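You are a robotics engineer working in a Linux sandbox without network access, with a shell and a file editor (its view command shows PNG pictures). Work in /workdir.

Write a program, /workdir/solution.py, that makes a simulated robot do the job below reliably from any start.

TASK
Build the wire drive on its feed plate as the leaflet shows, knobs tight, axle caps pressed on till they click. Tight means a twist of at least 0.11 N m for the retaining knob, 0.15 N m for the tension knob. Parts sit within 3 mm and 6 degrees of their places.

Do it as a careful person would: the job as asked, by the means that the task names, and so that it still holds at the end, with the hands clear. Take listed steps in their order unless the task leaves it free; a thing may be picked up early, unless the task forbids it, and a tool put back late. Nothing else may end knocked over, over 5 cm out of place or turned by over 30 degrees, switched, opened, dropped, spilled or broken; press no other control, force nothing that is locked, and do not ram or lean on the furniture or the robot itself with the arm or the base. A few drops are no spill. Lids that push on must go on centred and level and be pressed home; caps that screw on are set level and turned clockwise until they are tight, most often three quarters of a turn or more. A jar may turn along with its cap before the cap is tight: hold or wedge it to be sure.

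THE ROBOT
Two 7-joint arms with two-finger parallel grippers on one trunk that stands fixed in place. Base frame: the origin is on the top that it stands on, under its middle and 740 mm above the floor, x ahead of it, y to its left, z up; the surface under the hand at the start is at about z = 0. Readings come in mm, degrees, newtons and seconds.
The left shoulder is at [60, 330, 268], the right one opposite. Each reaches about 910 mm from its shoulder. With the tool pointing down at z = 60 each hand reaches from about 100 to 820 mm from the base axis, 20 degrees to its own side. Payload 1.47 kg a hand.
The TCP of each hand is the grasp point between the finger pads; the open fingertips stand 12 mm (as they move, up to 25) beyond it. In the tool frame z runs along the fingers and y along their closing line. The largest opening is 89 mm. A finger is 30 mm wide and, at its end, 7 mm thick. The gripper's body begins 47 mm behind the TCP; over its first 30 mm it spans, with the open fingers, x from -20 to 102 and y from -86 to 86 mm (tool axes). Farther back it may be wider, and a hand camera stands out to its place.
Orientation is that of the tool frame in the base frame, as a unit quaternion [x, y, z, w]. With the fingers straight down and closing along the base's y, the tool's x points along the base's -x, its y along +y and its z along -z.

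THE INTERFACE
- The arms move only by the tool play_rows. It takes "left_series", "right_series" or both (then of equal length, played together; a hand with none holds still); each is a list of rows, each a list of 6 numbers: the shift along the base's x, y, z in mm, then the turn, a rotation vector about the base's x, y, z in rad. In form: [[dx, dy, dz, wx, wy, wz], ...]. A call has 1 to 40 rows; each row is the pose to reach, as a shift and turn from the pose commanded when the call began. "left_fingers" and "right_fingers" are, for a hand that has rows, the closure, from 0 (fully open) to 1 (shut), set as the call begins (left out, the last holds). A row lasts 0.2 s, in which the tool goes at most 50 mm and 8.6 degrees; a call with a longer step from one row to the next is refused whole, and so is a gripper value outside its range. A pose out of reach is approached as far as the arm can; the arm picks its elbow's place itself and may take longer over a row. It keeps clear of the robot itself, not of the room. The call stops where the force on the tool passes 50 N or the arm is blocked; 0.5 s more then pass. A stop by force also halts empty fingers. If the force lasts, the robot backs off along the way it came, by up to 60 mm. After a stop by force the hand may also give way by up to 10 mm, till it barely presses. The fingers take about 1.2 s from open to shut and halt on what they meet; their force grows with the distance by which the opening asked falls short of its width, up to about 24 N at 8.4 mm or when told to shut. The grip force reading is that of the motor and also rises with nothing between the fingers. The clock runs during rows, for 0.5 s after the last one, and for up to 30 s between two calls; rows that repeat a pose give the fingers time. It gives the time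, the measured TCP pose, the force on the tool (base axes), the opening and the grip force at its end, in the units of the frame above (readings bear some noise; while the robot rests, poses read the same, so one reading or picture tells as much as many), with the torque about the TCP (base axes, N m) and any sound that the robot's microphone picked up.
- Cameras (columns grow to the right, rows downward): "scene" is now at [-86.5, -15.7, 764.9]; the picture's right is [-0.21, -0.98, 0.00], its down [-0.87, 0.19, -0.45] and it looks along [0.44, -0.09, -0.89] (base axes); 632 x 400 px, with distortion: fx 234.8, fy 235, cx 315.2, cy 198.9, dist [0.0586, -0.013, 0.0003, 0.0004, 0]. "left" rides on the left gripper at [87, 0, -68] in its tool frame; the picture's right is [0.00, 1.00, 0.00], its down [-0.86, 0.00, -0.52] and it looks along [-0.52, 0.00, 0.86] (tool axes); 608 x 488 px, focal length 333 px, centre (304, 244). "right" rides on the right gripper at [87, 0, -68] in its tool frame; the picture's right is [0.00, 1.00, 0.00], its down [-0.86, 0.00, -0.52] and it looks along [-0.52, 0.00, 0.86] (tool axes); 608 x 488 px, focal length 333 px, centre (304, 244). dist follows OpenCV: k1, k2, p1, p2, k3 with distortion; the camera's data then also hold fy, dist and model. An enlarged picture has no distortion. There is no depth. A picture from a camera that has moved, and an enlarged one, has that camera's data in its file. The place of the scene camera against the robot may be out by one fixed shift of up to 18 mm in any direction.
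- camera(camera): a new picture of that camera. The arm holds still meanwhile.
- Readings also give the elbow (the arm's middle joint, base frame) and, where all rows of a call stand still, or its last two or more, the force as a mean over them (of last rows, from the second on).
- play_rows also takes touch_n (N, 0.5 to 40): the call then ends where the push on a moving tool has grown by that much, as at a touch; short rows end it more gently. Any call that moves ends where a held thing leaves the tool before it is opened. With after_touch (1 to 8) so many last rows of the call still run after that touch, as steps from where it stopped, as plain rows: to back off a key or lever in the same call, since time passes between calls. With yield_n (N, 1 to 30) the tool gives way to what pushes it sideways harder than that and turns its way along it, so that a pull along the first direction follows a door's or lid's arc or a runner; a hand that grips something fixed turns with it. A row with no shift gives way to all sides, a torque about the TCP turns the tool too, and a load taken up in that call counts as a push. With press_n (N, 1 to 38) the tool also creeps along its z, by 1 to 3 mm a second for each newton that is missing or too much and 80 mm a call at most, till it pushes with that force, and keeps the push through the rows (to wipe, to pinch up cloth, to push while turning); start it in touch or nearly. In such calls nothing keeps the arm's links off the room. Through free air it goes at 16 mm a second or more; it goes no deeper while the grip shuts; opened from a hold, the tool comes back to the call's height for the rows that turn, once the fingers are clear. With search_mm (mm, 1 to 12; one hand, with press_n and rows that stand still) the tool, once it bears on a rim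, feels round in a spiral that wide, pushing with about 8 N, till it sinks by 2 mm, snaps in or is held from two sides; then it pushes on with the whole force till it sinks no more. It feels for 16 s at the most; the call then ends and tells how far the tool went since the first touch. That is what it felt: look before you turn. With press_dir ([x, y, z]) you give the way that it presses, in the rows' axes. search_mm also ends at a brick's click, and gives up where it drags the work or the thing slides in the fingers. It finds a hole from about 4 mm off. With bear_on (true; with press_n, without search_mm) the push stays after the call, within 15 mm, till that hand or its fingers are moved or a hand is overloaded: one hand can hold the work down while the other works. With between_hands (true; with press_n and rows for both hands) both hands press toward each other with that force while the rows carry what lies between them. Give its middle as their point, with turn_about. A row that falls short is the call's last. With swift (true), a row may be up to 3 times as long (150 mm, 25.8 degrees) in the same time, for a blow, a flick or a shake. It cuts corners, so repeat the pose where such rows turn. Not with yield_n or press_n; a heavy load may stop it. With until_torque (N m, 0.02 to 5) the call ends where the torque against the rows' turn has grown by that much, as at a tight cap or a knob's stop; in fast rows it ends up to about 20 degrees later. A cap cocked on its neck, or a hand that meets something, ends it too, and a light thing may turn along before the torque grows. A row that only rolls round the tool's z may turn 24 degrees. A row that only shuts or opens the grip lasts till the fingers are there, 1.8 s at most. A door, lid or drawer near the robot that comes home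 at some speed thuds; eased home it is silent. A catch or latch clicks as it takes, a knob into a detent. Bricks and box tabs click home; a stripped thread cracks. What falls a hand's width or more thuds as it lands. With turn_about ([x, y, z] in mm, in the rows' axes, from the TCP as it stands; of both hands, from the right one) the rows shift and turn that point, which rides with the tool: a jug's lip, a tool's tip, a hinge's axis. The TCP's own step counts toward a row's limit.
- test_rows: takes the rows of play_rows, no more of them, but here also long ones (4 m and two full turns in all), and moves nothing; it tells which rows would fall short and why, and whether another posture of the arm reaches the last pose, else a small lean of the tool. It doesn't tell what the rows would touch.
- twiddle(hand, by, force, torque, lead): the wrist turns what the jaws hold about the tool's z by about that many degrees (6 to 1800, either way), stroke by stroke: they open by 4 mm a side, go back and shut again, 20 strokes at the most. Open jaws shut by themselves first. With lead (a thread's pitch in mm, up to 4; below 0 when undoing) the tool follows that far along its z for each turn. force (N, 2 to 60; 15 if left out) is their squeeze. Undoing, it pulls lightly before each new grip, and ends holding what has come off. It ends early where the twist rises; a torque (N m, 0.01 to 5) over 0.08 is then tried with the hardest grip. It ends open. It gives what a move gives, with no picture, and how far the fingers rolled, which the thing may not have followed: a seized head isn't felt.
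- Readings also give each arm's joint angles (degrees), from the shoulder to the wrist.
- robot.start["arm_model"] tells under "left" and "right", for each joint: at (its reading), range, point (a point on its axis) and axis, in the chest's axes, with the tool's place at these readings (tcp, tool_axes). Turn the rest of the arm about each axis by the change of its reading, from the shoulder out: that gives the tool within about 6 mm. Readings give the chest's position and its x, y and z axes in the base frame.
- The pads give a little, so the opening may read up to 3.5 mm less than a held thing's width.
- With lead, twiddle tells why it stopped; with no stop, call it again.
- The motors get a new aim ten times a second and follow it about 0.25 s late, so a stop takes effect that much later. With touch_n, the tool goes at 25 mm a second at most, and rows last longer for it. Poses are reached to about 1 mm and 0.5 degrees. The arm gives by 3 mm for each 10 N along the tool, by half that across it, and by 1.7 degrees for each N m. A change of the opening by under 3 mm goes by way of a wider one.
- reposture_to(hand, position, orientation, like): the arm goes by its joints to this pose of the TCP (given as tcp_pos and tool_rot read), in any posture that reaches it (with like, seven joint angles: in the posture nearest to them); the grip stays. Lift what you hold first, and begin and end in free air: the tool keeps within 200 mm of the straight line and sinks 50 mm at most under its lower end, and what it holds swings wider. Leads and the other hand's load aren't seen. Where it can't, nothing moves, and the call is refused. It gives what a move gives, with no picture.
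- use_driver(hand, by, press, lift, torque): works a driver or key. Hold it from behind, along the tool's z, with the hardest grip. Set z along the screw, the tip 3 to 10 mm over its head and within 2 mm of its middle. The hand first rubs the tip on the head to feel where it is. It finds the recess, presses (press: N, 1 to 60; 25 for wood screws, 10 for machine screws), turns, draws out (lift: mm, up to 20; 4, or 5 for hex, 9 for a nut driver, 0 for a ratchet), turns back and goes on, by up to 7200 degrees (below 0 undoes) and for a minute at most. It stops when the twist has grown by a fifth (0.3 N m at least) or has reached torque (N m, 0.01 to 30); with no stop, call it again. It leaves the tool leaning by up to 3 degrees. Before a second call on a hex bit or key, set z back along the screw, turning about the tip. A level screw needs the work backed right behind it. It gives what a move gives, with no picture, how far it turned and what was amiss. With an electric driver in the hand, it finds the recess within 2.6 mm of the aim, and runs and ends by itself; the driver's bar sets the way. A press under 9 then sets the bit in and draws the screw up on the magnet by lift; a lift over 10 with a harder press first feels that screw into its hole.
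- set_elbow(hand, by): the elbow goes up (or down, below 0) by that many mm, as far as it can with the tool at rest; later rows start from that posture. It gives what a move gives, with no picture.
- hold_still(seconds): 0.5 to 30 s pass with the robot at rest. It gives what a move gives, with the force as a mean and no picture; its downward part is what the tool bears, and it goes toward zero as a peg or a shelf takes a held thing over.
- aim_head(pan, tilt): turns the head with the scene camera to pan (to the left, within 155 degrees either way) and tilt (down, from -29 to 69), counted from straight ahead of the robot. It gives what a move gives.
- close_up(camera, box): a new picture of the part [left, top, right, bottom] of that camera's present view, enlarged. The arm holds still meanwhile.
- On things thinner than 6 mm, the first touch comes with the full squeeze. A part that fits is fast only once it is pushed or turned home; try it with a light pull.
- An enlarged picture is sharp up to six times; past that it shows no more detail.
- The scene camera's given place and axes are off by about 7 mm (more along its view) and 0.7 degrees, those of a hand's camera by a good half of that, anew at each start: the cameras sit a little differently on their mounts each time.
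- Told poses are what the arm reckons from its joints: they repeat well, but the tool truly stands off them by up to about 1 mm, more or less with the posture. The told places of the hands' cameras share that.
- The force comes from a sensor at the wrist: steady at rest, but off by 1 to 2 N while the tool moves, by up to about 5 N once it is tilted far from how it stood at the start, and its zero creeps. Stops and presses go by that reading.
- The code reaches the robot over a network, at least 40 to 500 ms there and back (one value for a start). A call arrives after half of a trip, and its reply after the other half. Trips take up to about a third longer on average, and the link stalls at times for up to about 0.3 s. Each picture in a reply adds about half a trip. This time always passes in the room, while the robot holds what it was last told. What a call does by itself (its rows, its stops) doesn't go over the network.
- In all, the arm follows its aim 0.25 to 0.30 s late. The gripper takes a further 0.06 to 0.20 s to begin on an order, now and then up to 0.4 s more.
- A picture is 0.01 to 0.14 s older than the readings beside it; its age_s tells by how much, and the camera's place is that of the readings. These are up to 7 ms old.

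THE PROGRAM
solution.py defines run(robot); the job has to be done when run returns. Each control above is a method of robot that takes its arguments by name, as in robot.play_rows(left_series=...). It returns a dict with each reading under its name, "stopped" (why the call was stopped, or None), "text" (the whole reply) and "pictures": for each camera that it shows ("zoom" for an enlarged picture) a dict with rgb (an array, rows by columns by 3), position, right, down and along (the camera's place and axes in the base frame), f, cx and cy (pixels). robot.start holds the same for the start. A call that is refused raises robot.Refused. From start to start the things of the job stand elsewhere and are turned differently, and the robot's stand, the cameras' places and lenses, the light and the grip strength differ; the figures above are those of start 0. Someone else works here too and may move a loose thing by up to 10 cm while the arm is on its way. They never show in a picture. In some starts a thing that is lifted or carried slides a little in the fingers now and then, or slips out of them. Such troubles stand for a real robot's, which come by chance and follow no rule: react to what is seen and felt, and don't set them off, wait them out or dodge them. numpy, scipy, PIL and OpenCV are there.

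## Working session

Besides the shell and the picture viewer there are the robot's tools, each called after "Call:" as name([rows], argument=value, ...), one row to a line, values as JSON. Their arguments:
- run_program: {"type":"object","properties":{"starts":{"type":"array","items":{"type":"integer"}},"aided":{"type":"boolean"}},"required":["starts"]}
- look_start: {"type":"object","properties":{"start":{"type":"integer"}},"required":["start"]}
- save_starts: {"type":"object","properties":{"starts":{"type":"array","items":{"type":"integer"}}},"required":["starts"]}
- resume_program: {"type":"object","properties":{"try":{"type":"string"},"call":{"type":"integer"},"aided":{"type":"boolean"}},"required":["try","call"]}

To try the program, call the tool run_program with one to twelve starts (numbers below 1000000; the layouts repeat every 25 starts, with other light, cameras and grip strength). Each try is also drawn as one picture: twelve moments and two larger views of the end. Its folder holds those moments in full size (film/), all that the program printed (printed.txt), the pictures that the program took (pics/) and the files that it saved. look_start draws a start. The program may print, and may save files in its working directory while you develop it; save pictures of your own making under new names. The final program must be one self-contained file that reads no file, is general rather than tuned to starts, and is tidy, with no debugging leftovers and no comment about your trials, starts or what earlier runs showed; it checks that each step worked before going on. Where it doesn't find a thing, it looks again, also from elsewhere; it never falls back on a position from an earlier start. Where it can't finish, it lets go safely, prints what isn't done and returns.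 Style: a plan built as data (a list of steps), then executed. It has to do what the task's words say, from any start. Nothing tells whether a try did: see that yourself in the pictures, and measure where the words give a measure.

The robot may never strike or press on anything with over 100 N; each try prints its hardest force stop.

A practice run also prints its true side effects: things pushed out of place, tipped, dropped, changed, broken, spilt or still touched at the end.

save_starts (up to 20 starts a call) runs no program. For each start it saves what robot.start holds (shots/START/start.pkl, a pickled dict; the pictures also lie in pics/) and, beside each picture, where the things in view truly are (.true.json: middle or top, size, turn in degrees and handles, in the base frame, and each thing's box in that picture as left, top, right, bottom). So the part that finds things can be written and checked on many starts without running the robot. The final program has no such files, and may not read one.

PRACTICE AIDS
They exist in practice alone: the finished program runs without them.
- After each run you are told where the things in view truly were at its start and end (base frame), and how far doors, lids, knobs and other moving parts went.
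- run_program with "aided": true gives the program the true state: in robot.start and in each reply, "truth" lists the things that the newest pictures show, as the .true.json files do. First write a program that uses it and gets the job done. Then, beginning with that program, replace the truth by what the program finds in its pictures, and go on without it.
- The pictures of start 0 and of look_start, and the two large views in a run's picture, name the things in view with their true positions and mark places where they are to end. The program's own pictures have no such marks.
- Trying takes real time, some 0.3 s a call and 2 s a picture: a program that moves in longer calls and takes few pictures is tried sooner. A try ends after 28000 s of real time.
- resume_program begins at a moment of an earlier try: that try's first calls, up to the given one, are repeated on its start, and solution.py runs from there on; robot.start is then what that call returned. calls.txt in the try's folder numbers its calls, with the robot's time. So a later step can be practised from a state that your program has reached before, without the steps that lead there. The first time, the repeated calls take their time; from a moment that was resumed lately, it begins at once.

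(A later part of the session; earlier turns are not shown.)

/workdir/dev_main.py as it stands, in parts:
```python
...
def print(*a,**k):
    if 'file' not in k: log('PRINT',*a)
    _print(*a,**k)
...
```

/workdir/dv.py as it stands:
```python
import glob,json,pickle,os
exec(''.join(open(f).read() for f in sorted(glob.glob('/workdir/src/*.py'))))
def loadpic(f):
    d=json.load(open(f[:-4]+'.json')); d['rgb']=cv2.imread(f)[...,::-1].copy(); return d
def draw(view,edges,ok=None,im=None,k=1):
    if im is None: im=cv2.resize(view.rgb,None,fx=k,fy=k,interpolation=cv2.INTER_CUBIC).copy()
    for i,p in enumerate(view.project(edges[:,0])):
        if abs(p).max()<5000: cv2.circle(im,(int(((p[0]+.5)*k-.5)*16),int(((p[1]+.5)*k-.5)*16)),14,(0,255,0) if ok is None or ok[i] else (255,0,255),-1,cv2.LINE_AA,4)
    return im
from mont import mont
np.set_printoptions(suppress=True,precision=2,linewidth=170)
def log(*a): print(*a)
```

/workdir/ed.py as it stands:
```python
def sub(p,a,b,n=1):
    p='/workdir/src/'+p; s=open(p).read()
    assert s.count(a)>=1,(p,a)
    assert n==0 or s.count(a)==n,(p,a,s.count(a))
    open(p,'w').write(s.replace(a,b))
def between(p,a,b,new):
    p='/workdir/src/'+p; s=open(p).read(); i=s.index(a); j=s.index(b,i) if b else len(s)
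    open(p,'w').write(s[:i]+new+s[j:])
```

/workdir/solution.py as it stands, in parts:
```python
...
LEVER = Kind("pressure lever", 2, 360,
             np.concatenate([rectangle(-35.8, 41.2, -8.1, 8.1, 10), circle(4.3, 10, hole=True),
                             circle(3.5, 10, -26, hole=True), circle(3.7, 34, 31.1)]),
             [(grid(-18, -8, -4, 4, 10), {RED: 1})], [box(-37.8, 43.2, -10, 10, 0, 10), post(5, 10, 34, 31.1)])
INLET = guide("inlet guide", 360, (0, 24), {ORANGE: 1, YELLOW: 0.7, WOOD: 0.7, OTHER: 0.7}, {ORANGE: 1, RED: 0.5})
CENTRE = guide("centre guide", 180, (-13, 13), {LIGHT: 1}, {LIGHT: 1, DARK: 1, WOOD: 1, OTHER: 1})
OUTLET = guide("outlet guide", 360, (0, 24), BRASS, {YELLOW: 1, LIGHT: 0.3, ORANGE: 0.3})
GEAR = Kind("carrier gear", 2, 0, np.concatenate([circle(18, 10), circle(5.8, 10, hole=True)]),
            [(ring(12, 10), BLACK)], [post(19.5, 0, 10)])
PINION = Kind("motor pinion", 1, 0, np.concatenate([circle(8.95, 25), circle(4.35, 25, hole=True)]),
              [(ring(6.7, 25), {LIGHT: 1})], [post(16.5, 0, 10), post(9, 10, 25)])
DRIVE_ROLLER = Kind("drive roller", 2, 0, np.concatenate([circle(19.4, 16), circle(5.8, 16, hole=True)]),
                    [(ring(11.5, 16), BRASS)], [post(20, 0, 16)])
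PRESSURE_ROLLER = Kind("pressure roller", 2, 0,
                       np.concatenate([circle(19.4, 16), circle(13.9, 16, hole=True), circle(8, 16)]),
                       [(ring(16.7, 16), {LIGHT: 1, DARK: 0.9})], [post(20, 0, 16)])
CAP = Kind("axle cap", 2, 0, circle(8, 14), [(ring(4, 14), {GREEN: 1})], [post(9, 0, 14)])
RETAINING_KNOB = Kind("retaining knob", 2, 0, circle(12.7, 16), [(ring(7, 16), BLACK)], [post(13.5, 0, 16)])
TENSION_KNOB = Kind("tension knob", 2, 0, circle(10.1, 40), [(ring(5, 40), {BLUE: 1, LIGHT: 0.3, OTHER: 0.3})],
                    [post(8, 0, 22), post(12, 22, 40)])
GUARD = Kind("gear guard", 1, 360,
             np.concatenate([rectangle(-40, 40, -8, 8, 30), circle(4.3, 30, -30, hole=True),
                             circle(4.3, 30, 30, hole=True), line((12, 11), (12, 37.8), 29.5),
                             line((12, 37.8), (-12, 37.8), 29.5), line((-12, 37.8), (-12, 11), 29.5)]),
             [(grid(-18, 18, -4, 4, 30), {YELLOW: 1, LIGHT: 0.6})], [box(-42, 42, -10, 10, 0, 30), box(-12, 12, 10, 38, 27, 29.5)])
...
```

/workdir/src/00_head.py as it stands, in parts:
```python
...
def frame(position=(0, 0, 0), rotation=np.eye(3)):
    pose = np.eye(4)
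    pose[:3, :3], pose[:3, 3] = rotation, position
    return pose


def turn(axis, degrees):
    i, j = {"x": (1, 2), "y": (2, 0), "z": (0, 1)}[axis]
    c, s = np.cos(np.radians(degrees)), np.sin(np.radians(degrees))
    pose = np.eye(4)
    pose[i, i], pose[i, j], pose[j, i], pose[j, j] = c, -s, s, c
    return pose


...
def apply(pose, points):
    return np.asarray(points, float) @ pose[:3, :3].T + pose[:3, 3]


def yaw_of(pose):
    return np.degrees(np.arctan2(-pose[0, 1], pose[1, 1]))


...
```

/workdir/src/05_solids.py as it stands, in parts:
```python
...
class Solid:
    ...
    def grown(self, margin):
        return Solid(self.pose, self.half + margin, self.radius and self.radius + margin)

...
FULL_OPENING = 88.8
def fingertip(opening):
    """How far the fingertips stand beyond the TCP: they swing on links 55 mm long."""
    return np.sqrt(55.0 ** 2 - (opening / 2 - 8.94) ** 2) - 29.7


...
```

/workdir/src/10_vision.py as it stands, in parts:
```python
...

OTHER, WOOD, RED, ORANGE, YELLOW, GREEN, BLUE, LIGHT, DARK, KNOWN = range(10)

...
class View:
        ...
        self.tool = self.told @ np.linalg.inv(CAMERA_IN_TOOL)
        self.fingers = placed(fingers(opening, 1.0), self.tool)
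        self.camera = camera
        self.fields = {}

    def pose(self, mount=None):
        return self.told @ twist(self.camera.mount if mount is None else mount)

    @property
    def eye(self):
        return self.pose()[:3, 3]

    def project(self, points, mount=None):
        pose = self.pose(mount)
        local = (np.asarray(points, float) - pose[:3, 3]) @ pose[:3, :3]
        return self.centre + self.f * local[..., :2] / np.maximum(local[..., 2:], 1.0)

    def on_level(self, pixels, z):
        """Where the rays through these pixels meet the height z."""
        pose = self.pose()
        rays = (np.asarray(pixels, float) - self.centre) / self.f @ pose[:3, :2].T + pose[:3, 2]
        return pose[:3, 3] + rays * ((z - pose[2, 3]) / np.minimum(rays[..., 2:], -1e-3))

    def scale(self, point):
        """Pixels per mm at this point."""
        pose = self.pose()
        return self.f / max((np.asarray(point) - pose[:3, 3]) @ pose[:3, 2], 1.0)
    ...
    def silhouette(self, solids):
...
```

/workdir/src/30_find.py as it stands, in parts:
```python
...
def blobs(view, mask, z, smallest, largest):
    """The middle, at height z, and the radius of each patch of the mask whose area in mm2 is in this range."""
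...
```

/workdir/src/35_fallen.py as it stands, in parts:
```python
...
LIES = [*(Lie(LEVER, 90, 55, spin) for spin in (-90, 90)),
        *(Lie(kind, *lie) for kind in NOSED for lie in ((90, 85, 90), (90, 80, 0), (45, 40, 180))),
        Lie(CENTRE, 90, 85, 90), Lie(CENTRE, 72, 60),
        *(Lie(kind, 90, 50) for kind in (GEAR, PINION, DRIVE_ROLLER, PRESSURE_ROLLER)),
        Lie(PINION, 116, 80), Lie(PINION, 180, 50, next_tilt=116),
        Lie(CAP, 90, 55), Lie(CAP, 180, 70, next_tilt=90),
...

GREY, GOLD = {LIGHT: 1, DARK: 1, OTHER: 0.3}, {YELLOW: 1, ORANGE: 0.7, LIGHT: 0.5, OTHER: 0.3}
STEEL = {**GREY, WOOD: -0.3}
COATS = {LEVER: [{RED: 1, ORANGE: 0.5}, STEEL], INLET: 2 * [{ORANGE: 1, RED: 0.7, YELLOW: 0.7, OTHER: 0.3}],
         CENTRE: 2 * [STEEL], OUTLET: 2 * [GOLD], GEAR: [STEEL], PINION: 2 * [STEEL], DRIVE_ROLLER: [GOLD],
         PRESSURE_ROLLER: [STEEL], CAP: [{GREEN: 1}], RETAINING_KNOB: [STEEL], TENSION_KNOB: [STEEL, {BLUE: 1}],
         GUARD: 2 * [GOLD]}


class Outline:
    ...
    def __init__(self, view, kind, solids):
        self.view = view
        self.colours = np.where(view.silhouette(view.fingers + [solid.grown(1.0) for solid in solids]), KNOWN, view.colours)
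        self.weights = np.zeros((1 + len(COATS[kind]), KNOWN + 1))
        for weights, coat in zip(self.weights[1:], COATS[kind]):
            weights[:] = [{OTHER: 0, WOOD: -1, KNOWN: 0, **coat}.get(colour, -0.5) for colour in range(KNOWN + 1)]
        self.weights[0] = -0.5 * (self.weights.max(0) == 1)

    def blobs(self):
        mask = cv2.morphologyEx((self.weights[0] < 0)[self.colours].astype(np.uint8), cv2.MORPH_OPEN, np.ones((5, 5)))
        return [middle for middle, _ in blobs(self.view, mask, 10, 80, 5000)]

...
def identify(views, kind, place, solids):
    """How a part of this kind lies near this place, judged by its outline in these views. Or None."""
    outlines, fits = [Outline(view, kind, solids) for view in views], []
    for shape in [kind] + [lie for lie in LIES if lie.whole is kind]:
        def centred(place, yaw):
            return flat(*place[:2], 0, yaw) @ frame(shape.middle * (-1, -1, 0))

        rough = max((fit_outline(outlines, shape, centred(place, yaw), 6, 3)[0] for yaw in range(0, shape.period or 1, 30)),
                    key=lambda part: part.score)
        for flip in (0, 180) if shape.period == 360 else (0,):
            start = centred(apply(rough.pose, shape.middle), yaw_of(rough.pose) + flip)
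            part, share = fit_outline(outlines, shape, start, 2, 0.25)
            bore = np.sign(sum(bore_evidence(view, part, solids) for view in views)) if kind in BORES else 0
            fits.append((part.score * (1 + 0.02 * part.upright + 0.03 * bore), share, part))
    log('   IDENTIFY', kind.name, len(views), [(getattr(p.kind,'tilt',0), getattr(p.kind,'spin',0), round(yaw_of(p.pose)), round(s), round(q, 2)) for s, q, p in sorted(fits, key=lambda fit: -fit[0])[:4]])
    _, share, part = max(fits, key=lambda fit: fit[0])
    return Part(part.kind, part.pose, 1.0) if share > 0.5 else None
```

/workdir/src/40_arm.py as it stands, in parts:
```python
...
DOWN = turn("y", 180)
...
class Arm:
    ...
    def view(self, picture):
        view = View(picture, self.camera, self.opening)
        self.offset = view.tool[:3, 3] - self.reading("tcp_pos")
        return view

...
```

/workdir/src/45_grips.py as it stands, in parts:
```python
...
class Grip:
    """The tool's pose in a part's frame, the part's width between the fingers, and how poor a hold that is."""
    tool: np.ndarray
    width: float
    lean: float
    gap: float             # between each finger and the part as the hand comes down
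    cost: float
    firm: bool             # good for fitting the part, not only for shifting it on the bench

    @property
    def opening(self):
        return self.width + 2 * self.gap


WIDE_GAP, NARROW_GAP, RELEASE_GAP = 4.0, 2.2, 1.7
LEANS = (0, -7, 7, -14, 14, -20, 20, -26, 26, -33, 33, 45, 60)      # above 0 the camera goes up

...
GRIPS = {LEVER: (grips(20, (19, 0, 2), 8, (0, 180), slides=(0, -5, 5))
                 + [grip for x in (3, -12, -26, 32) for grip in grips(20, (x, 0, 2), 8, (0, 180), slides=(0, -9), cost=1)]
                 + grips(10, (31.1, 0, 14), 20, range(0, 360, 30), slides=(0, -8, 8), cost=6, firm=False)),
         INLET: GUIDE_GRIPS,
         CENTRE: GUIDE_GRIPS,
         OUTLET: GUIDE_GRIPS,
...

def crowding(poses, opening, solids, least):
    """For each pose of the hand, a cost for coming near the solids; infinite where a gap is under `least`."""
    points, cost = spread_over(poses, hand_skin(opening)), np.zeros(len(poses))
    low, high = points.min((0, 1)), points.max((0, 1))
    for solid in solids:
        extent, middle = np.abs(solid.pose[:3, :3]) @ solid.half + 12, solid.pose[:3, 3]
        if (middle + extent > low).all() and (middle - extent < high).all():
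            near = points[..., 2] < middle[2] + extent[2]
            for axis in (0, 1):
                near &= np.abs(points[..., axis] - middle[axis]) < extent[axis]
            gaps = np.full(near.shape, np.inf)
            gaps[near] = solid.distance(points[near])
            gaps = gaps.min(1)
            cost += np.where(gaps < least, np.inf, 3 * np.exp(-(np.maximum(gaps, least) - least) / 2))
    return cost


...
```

```bash
cd /workdir && python3 - <<'E'
from ed import *
sub('10_vision.py','LIGHT, DARK, KNOWN = range(10)','LIGHT, DARK, SHADE, KNOWN = range(11)')
sub('35_fallen.py','''GREY, GOLD = {LIGHT: 1, DARK: 1, OTHER: 0.3}, {YELLOW: 1, ORANGE: 0.7, LIGHT: 0.5, OTHER: 0.3}
STEEL = {**GREY, WOOD: -0.3}
COATS = {LEVER: [{RED: 1, ORANGE: 0.5}, STEEL], INLET: 2 * [{ORANGE: 1, RED: 0.7, YELLOW: 0.7, OTHER: 0.3}],
         CENTRE: 2 * [STEEL], OUTLET: 2 * [GOLD], GEAR: [STEEL], PINION: 2 * [STEEL], DRIVE_ROLLER: [GOLD],
         PRESSURE_ROLLER: [STEEL], CAP: [{GREEN: 1}], RETAINING_KNOB: [STEEL], TENSION_KNOB: [STEEL, {BLUE: 1}],
         GUARD: 2 * [GOLD]}
''','''GREY = {LIGHT: 1, DARK: 1, SHADE: 0.8, OTHER: 0.5, WOOD: -0.5}      # grey sides take on the colour of the wood
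GOLD = {YELLOW: 1, ORANGE: 0.7, LIGHT: 0.5, OTHER: 0.3}
COATS = {LEVER: [{RED: 1, ORANGE: 0.5}, GREY], INLET: 2 * [{ORANGE: 1, RED: 0.7, YELLOW: 0.7, OTHER: 0.3}],
         CENTRE: 2 * [GREY], OUTLET: 2 * [GOLD], GEAR: [GREY], PINION: 2 * [GREY], DRIVE_ROLLER: [GOLD],
         PRESSURE_ROLLER: [GREY], CAP: [{GREEN: 1}], RETAINING_KNOB: [GREY], TENSION_KNOB: [GREY, {BLUE: 1}],
         GUARD: 2 * [GOLD]}      # the colours of each solid of a part
''')
sub('35_fallen.py','''        self.view = view
        self.colours = np.where(view.silhouette(view.fingers + [solid.grown(1.0) for solid in solids]), KNOWN, view.colours)
''','''        known = view.silhouette(view.fingers + [solid.grown(1.0) for solid in solids])
        shade = (view.colours == WOOD) & (np.log(view.smooth[..., 1] + 8) < view.camera.wood[2] - 1.1)
        self.view, self.colours = view, np.select([known, shade], [KNOWN, SHADE], view.colours).astype(np.uint8)
''')
sub('35_fallen.py','return [middle for middle, _ in blobs(self.view, mask, 10, 80, 5000)]','return [middle for middle, _ in blobs(self.view, mask, 10, 80, 4500)]')
sub('30_find.py','''    @property
    def upright(self):''','''    @property
    def middle(self):
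        return apply(self.pose, self.kind.middle)

    @property
    def marks(self):
        """The points by which it is measured."""
        return apply(self.pose, self.kind.edges[:, 0] if self.upright else np.vstack(self.kind.corners))

    @property
    def upright(self):''')
sub('35_fallen.py','start = centred(apply(rough.pose, shape.middle), yaw_of(rough.pose) + flip)','start = centred(rough.middle, yaw_of(rough.pose) + flip)')

sub('45_grips.py','''    firm: bool             # good for fitting the part, not only for shifting it on the bench
''','''    firm: bool = False     # good for fitting the part, not only for shifting it on the bench
    turned: object = None  # for a fallen part, the tool's pose as it sets the part down in its next lie
''')
sub('45_grips.py','''def crowding(poses''','''def pinches(lie, yaw, lean):
    """Holds on two opposite sides of a fallen part, for a tool that is turned and leant like this."""
    skin = np.vstack([solid.skin(1.5) for solid in lie.solids])
    for x, z in itertools.product(np.arange(-36, 37, 2), (2, 5, 9, 15, 24)):
        tips = turn("z", yaw) @ frame((x, 0, z + 16 * np.sin(np.radians(abs(lean))))) @ turn("y", lean) @ DOWN
        local = apply(np.linalg.inv(tips), skin)
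        pressed = local[(np.abs(local[:, 0]) < 15) & (local[:, 2] < -0.5)]
        if not len(pressed):
            continue
        between = local[(np.abs(local[:, 0]) < 18) & (local[:, 2] < 2), 1]
        sides = [pressed[np.abs(pressed[:, 1] - y) < 0.1][:, ::2] for y in (between.min(), between.max())]
        width = round(np.ptp(between))
        if all(map(len, sides)) and 9 < width < FULL_OPENING - 4:
            common = np.minimum(*(side.max(0) for side in sides)) - np.maximum(*(side.min(0) for side in sides))
            if common.min() >= 0 and np.linalg.norm(common) > 5:
                tool = tips @ frame((0, (between.min() + between.max()) / 2, -fingertip(width)))
                cost = 30 / min(np.linalg.norm(common), 20) + abs(lean) / 12 + (abs(x) + z) / 20 + 3 * (width > 70)
                yield Grip(tool, width, lean, min(WIDE_GAP, (FULL_OPENING - width) / 2), cost)


@functools.cache
def shifting_grips(kind):
    """The holds in which a part can be carried as it lies; for a fallen one the best and the outermost of each sort."""
    if kind in GRIPS:
        return GRIPS[kind]
    found = []
    for yaw, lean in itertools.product(range(0, kind.period or 1, 90), (0, -14, 14, -26, 26, 45)):
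        if sort := sorted(pinches(kind, yaw, lean), key=lambda grip: grip.cost):
            sort = [grip for grip in sort if grip.cost < sort[0].cost + 2.5]
            found += {sort[0], *(end(sort, key=lambda grip: grip.tool[:3, 0] @ grip.tool[:3, 3]) for end in (min, max))}
    return found


@functools.cache
def turning_grips(lie):
    """The holds in which a fallen part can be turned far enough, with the fingers staying clear of the bench."""
    found, change = [], lie.tilt - lie.next_tilt
    for lean in (0, -10, -20, -30):
        angle, sort = min(change, STEEPEST_LEAN - lean), []
        points = apply(turn("y", angle), np.vstack(lie.corners))
        standing = frame((-points[:, 0].mean(), 0, -points[:, 2].min())) @ turn("y", angle)
        for grip in pinches(lie, 0, lean) if angle >= lie.least_turn else ():
            grip.turned = standing @ grip.tool
            clearance = apply(grip.turned, [(x, 0, fingertip(grip.width)) for x in (-16, 16)])[:, 2].min()
            grip.cost += (change - angle) / 8 + max(0.0, 2 - clearance)
            sort += [grip] * bool(clearance > -1)
        found += sorted(sort, key=lambda grip: grip.cost)[:3]
    return found


def crowding(poses''')
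sub('45_grips.py','''LEANS = (0, -7, 7, -14, 14, -20, 20, -26, 26, -33, 33, 45, 60)      # above 0 the camera goes up''','''STEEPEST_LEAN = 60
LEANS = (0, -7, 7, -14, 14, -20, 20, -26, 26, -33, 33, 45, STEEPEST_LEAN)      # above 0 the camera goes up''')
E
cat > t_grips.py <<'E'
from dv import *
import time
for lie in LIES:
    t=time.time(); T=turning_grips(lie); t1=time.time()-t; S=shifting_grips(lie)
    print(lie.name,lie.tilt,lie.spin,'h%.0f'%lie.height,'shift',len(S),'%.1f'%min([g.cost for g in S] or [99]),'t%.1f/%.1f'%(t1,time.time()-t),'|',end=' ')
    for g in T[::3]:
        tip=apply(g.tool,(0,0,fingertip(g.width))); cl=apply(g.turned,[(x,0,fingertip(g.width)) for x in (-16,16)])[:,2].min()
        print('[l%d w%d x%.0f z%.0f cl%.1f c%.1f]'%(g.lean,g.width,tip[0],tip[2],cl,g.cost),end=' ')
    print()
E
python3 t_grips.py
```

```text
pressure lever 90 -90 h20 shift 72 1.6 t0.1/0.7 | [l0 w10 x-12 z2 cl12.3 c6.0] [l-10 w10 x-12 z5 cl15.0 c5.7] [l-20 w10 x-12 z7 cl16.0 c6.0] [l-30 w10 x-10 z10 cl13.1 c7.5] 
pressure lever 90 90 h20 shift 72 1.6 t0.1/0.6 | [l0 w10 x-12 z2 cl12.3 c6.0] [l-10 w10 x-12 z5 cl15.0 c5.7] [l-20 w10 x-12 z7 cl16.0 c6.0] [l-30 w10 x-10 z10 cl13.1 c7.5] 
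inlet guide 90 90 h12 shift 72 1.7 t0.0/0.3 | [l-30 w16 x-6 z10 cl10.1 c4.7] 
inlet guide 90 0 h32 shift 72 1.6 t0.0/0.4 | [l-20 w12 x0 z7 cl5.2 c4.5] [l-30 w12 x0 z10 cl4.1 c4.1] 
inlet guide 45 180 h37 shift 36 1.6 t0.1/0.5 | [l0 w12 x-8 z5 cl2.6 c2.1] [l-10 w12 x-2 z8 cl2.5 c2.7] [l-20 w12 x0 z7 cl3.3 c3.3] [l-30 w12 x0 z10 cl7.7 c4.1] 
outlet guide 90 90 h12 shift 72 1.7 t0.0/0.3 | [l-30 w16 x-6 z10 cl10.1 c4.7] 
outlet guide 90 0 h32 shift 72 1.6 t0.0/0.5 | [l-20 w12 x0 z7 cl5.2 c4.5] [l-30 w12 x0 z10 cl4.1 c4.1] 
outlet guide 45 180 h37 shift 36 1.6 t0.1/0.5 | [l0 w12 x-8 z5 cl2.6 c2.1] [l-10 w12 x-2 z8 cl2.5 c2.7] [l-20 w12 x0 z7 cl3.3 c3.3] [l-30 w12 x0 z10 cl7.7 c4.1] 
centre guide 90 90 h12 shift 72 1.7 t0.0/0.3 | [l-30 w16 x-6 z10 cl10.1 c4.7] 
centre guide 72 0.0 h27 shift 54 1.6 t0.1/0.5 | [l0 w12 x-4 z2 cl3.2 c3.3] [l-10 w12 x-2 z5 cl3.4 c2.8] [l-20 w12 x0 z7 cl3.6 c3.3] [l-30 w12 x0 z10 cl6.3 c4.1] 
carrier gear 90 0.0 h39 shift 72 1.6 t0.1/0.7 | [l0 w39 x-8 z9 cl1.9 c7.6] [l-10 w39 x-8 z12 cl2.4 c6.8] [l-20 w39 x-10 z14 cl3.4 c6.9] [l-30 w39 x-10 z10 cl1.1 c7.3] 
motor pinion 90 0.0 h33 shift 72 1.6 t0.1/0.6 | [l0 w33 x-2 z9 cl3.2 c7.2] [l-10 w33 x0 z12 cl1.9 c6.5] [l-20 w33 x-2 z10 cl2.2 c6.2] [l-30 w33 x-4 z10 cl2.6 c7.1] 
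drive roller 90 0.0 h40 shift 72 1.6 t0.1/0.7 | [l0 w40 x-6 z9 cl2.8 c6.4] [l-10 w40 x-6 z8 cl2.0 c5.9] [l-20 w40 x-6 z14 cl2.4 c5.6] [l-30 w40 x-8 z10 cl2.1 c5.4] 
pressure roller 90 0.0 h40 shift 72 1.6 t0.1/0.8 | [l0 w40 x-6 z9 cl2.8 c6.4] [l-10 w40 x-6 z8 cl2.0 c5.9] [l-20 w40 x-6 z14 cl2.4 c5.6] [l-30 w40 x-8 z10 cl2.1 c5.4] 
motor pinion 116 0.0 h34 shift 36 2.5 t0.0/0.5 | [l-20 w33 x0 z7 cl3.2 c9.0] [l-30 w33 x0 z10 cl3.0 c8.6] 
motor pinion 180 0.0 h25 shift 18 3.0 t0.1/0.2 | [l0 w33 x-10 z2 cl3.6 c4.0] [l-10 w33 x-6 z5 cl2.8 c3.9] [l-20 w33 x-2 z7 cl2.2 c4.3] [l-30 w33 x0 z10 cl3.7 c5.0] 
axle cap 90 0.0 h18 shift 72 1.6 t0.0/0.3 | [l0 w18 x-8 z5 cl1.6 c7.1] [l-10 w18 x-8 z5 cl1.9 c6.3] 
axle cap 180 0.0 h14 shift 18 2.8 t0.0/0.1 | [l-10 w18 x-8 z5 cl3.8 c8.1] 
retaining knob 90 0.0 h27 shift 72 1.6 t0.1/0.5 | [l0 w27 x-6 z9 cl2.8 c6.3] [l-10 w27 x-6 z8 cl2.0 c5.7] [l-20 w27 x-8 z7 cl3.2 c5.5] [l-30 w27 x-8 z10 cl2.1 c6.5] 
retaining knob 180 0.0 h16 shift 18 2.3 t0.0/0.1 | [l-20 w27 x-2 z7 cl2.7 c6.6] [l-30 w27 x-2 z10 cl1.6 c7.9] 
tension knob 90 0.0 h24 shift 72 1.6 t0.0/0.5 | [l-30 w24 x-2 z10 cl8.1 c4.2] 
tension knob 180 0.0 h40 shift 18 2.1 t0.1/0.2 | [l-10 w24 x-4 z5 cl2.8 c5.9] [l-20 w16 x-8 z20 cl9.4 c5.9] [l-30 w16 x-4 z23 cl2.1 c5.5] 
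gear guard 90 -90 h48 shift 72 1.6 t0.1/0.8 | [l0 w24 x0 z24 cl11.1 c6.5] [l-10 w24 x0 z27 cl9.4 c6.0] [l-20 w24 x0 z29 cl6.0 c5.6] [l-30 w24 x-2 z32 cl3.1 c5.3] 
gear guard 180 -90 h30 shift 72 1.6 t0.1/0.9 | [l0 w24 x-14 z2 cl20.1 c6.0] [l-10 w84 x0 z5 cl10.3 c7.9] [l-20 w84 x0 z7 cl11.1 c7.5] [l-30 w84 x2 z10 cl8.1 c7.2] 
gear guard 44 90 h36 shift 54 2.9 t0.1/0.9 | [l0 w24 x-26 z2 cl17.5 c2.9] [l-10 w24 x-24 z5 cl20.3 c3.9] [l-20 w24 x-22 z7 cl23.2 c5.1] [l-30 w84 x0 z10 cl12.4 c7.1] 
```

```bash
cd /workdir && wc -l src/*.py && cat build.sh && cat src/00_head.py src/05_solids.py
```

```text
   97 src/00_head.py
  102 src/05_solids.py
  204 src/10_vision.py
  109 src/20_parts.py
  252 src/30_find.py
  130 src/35_fallen.py
  296 src/40_arm.py
  133 src/45_grips.py
   38 src/50_plan.py
  576 src/60_job.py
 1937 total
#!/bin/bash
cd /workdir
if [ "$1" = dev ]; then cat src/*.py dev_tail.py ${2:-dev_main.py} > solution.py; else cat src/*.py > solution.py; fi
python3 -m py_compile solution.py && wc -l solution.py
"""Builds the four-roll wire drive on its feed plate, in the order of the leaflet.

Lengths are in mm and angles in degrees unless said otherwise; poses are 4 x 4 matrices in the base frame.
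"""
import contextlib
import functools
import itertools
import re
from dataclasses import dataclass, field

import cv2
import numpy as np
from scipy.optimize import least_squares
from scipy.spatial.transform import Rotation


# ---------------------------------------------------------------- poses

def frame(position=(0, 0, 0), rotation=np.eye(3)):
    pose = np.eye(4)
    pose[:3, :3], pose[:3, 3] = rotation, position
    return pose


def turn(axis, degrees):
    i, j = {"x": (1, 2), "y": (2, 0), "z": (0, 1)}[axis]
    c, s = np.cos(np.radians(degrees)), np.sin(np.radians(degrees))
    pose = np.eye(4)
    pose[i, i], pose[i, j], pose[j, i], pose[j, j] = c, -s, s, c
    return pose


def flat(x, y, z, yaw=0.0):
    """An upright pose."""
    return frame((x, y, z)) @ turn("z", yaw)


def raised(pose, height):
    return frame((0, 0, height)) @ pose


def at_height(pose, z):
    return raised(pose, z - pose[2, 3])


def twist(values):
    """A shift followed by a turn, given as a rotation vector in degrees."""
    return frame(values[:3], cv2.Rodrigues(np.radians(np.asarray(values[3:6], float)))[0])


def apply(pose, points):
    return np.asarray(points, float) @ pose[:3, :3].T + pose[:3, 3]


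def yaw_of(pose):
    return np.degrees(np.arctan2(-pose[0, 1], pose[1, 1]))


def wrap(degrees, period=360.0):
    return (degrees + period / 2) % period - period / 2


# ---------------------------------------------------------------- edges of flat faces
# An edge point is three vectors: its place, the way off its face, and the way along the edge.

def circle(radius, z, x=0.0, y=0.0, hole=False):
    angles = np.linspace(0, 2 * np.pi, int(np.clip(5 * radius, 16, 64)), endpoint=False)
    out = np.column_stack([np.cos(angles), np.sin(angles), 0 * angles])
    return np.stack([radius * out + (x, y, z), -out if hole else out, np.cross((0, 0, 1), out)], axis=1)


def line(a, b, z, pitch=1.5):
    """An edge from a to b with its face on the left."""
    a, b = np.array([*a, z], float), np.array([*b, z], float)
    length = np.linalg.norm(b - a)
    along = (b - a) / length
    places = a + np.linspace(1.2, length - 1.2, max(int(length / pitch), 3))[:, None] * along
    return np.stack(np.broadcast_arrays(places, np.cross(along, (0, 0, 1)), along), axis=1)


def rectangle(x0, x1, y0, y1, z, pitch=1.5):
    corners = [(x0, y0), (x1, y0), (x1, y1), (x0, y1), (x0, y0)]
    return np.concatenate([line(a, b, z, pitch) for a, b in zip(corners, corners[1:])])


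def moved(pose, edges):
    out = edges @ pose[:3, :3].T
    out[:, 0] += pose[:3, 3]
    return out


CAMERA_IN_TOOL = frame((86.6, 0.0, -67.66), np.array([[0, -0.8559, -0.5171], [1, 0, 0], [0, -0.5171, 0.8559]]))
MIN_EDGE_SLOPE = 3.0      # grey levels per pixel
FIELD_BORDER = 64         # pixels of padding round a direction field
EDGE_REDUNDANCY = 6.0     # neighbouring edge points share their errors


# ---------------------------------------------------------------- solids

@dataclass
class Solid:
    """A box whose upright edges may be rounded, as far as a cylinder."""
    pose: np.ndarray
    half: np.ndarray
    radius: float = 0.0

    def at(self, pose):
        return Solid(pose @ self.pose, self.half, self.radius)

    def grown(self, margin):
        return Solid(self.pose, self.half + margin, self.radius and self.radius + margin)

    def distance(self, points):
        local = np.abs((points - self.pose[:3, 3]) @ self.pose[:3, :3]) - self.half
        x, y, z = local[..., 0] + self.radius, local[..., 1] + self.radius, local[..., 2]
        side = np.hypot(np.maximum(x, 0), np.maximum(y, 0)) + np.minimum(np.maximum(x, y), 0) - self.radius
        return np.hypot(np.maximum(side, 0), np.maximum(z, 0)) + np.minimum(np.maximum(side, z), 0)

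    def skin(self, pitch):
        """Points on the surface."""
        axes = [np.linspace(-1, 1, int(np.ceil(2 * h / pitch)) + 1) for h in self.half]
        unit = np.stack(np.meshgrid(*axes), -1).reshape(-1, 3)
        unit = unit[np.abs(unit).max(1) == 1]
        if self.radius:
            flat_part = unit[:, :2]
            flat_part *= (np.abs(flat_part).max(1) / np.maximum(np.linalg.norm(flat_part, axis=1), 1e-9))[:, None]
        return apply(self.pose, unit * self.half)

    def corners(self):
        """Points whose hull is the solid."""
        angles = np.linspace(0, 2 * np.pi, 24, endpoint=False)
        rim = np.column_stack([np.cos(angles), np.sin(angles)]) if self.radius else itertools.product((-1, 1), repeat=2)
        return apply(self.pose, np.array([(x, y, z) for x, y in rim for z in (-1, 1)]) * self.half)


def box(x0, x1, y0, y1, z0, z1):
    low, high = np.array([x0, y0, z0], float), np.array([x1, y1, z1], float)
    return Solid(frame((low + high) / 2), np.abs(high - low) / 2)


def post(radius, z0, z1, x=0.0, y=0.0):
    return Solid(frame((x, y, (z0 + z1) / 2)), np.array([radius, radius, abs(z1 - z0) / 2]), radius)


def placed(solids, pose):
    return [solid.at(pose) for solid in solids]


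def distance(solids, points, limit=40.0):
    """How far each point is from the nearest solid, up to the limit."""
    points = np.asarray(points, float)
    out = np.full(points.shape[:-1], limit)
    low, high = points.reshape(-1, 3).min(0) - limit, points.reshape(-1, 3).max(0) + limit
    for solid in solids:
        extent, middle = np.abs(solid.pose[:3, :3]) @ solid.half, solid.pose[:3, 3]
        if (middle + extent > low).all() and (middle - extent < high).all():
            out = np.minimum(out, solid.distance(points))
    return out


def hidden(solids, points, eye):
    """Which points have a solid between them and the eye."""
    start, towards = np.asarray(points, float), eye - np.asarray(points, float)
    blocked = np.zeros(len(start), bool)
    first = 2.0 / np.linalg.norm(towards, axis=1)
    for solid in solids:
        origin, ray = (start - solid.pose[:3, 3]) @ solid.pose[:3, :3], towards @ solid.pose[:3, :3] + 1e-9
        bounds = np.sort([(-solid.half - origin) / ray, (solid.half - origin) / ray], axis=0)
        enter, leave = np.maximum(bounds[0].max(1), first), np.minimum(bounds[1].min(1), 0.95)
        if solid.radius:
            nearest = np.clip(-(origin * ray)[:, :2].sum(1) / (ray[:, :2] ** 2).sum(1), enter, leave)
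            enter[np.linalg.norm((origin + nearest[:, None] * ray)[:, :2], axis=1) > solid.radius] = np.inf
        blocked |= enter < leave
    return blocked


# ---------------------------------------------------------------- the gripper, in its tool frame

FULL_OPENING = 88.8


def fingertip(opening):
    """How far the fingertips stand beyond the TCP: they swing on links 55 mm long."""
    return np.sqrt(55.0 ** 2 - (opening / 2 - 8.94) ** 2) - 29.7


def fingers(opening, margin=0.0):
    tip, sections = fingertip(opening), []
    for side in (-1, 1):
        for low, high, thick, wide in ((0, 11, 7, 16), (11, 42, 14, 16), (42, 52, 22, 16), (52, 62, 37, 9), (62, 90, 58, 9)):
            outer = min(opening / 2 + thick, 86) + margin
            sections.append(box(-wide - margin, wide + margin, side * (opening / 2 - margin), side * outer,
                                tip - high, tip - low + margin))
    return sections


HAND_BODY = [box(-28, 28, -60, 60, -150, -47), box(20, 103, -26, 26, -110, -47), post(50, -260, -150)]
```

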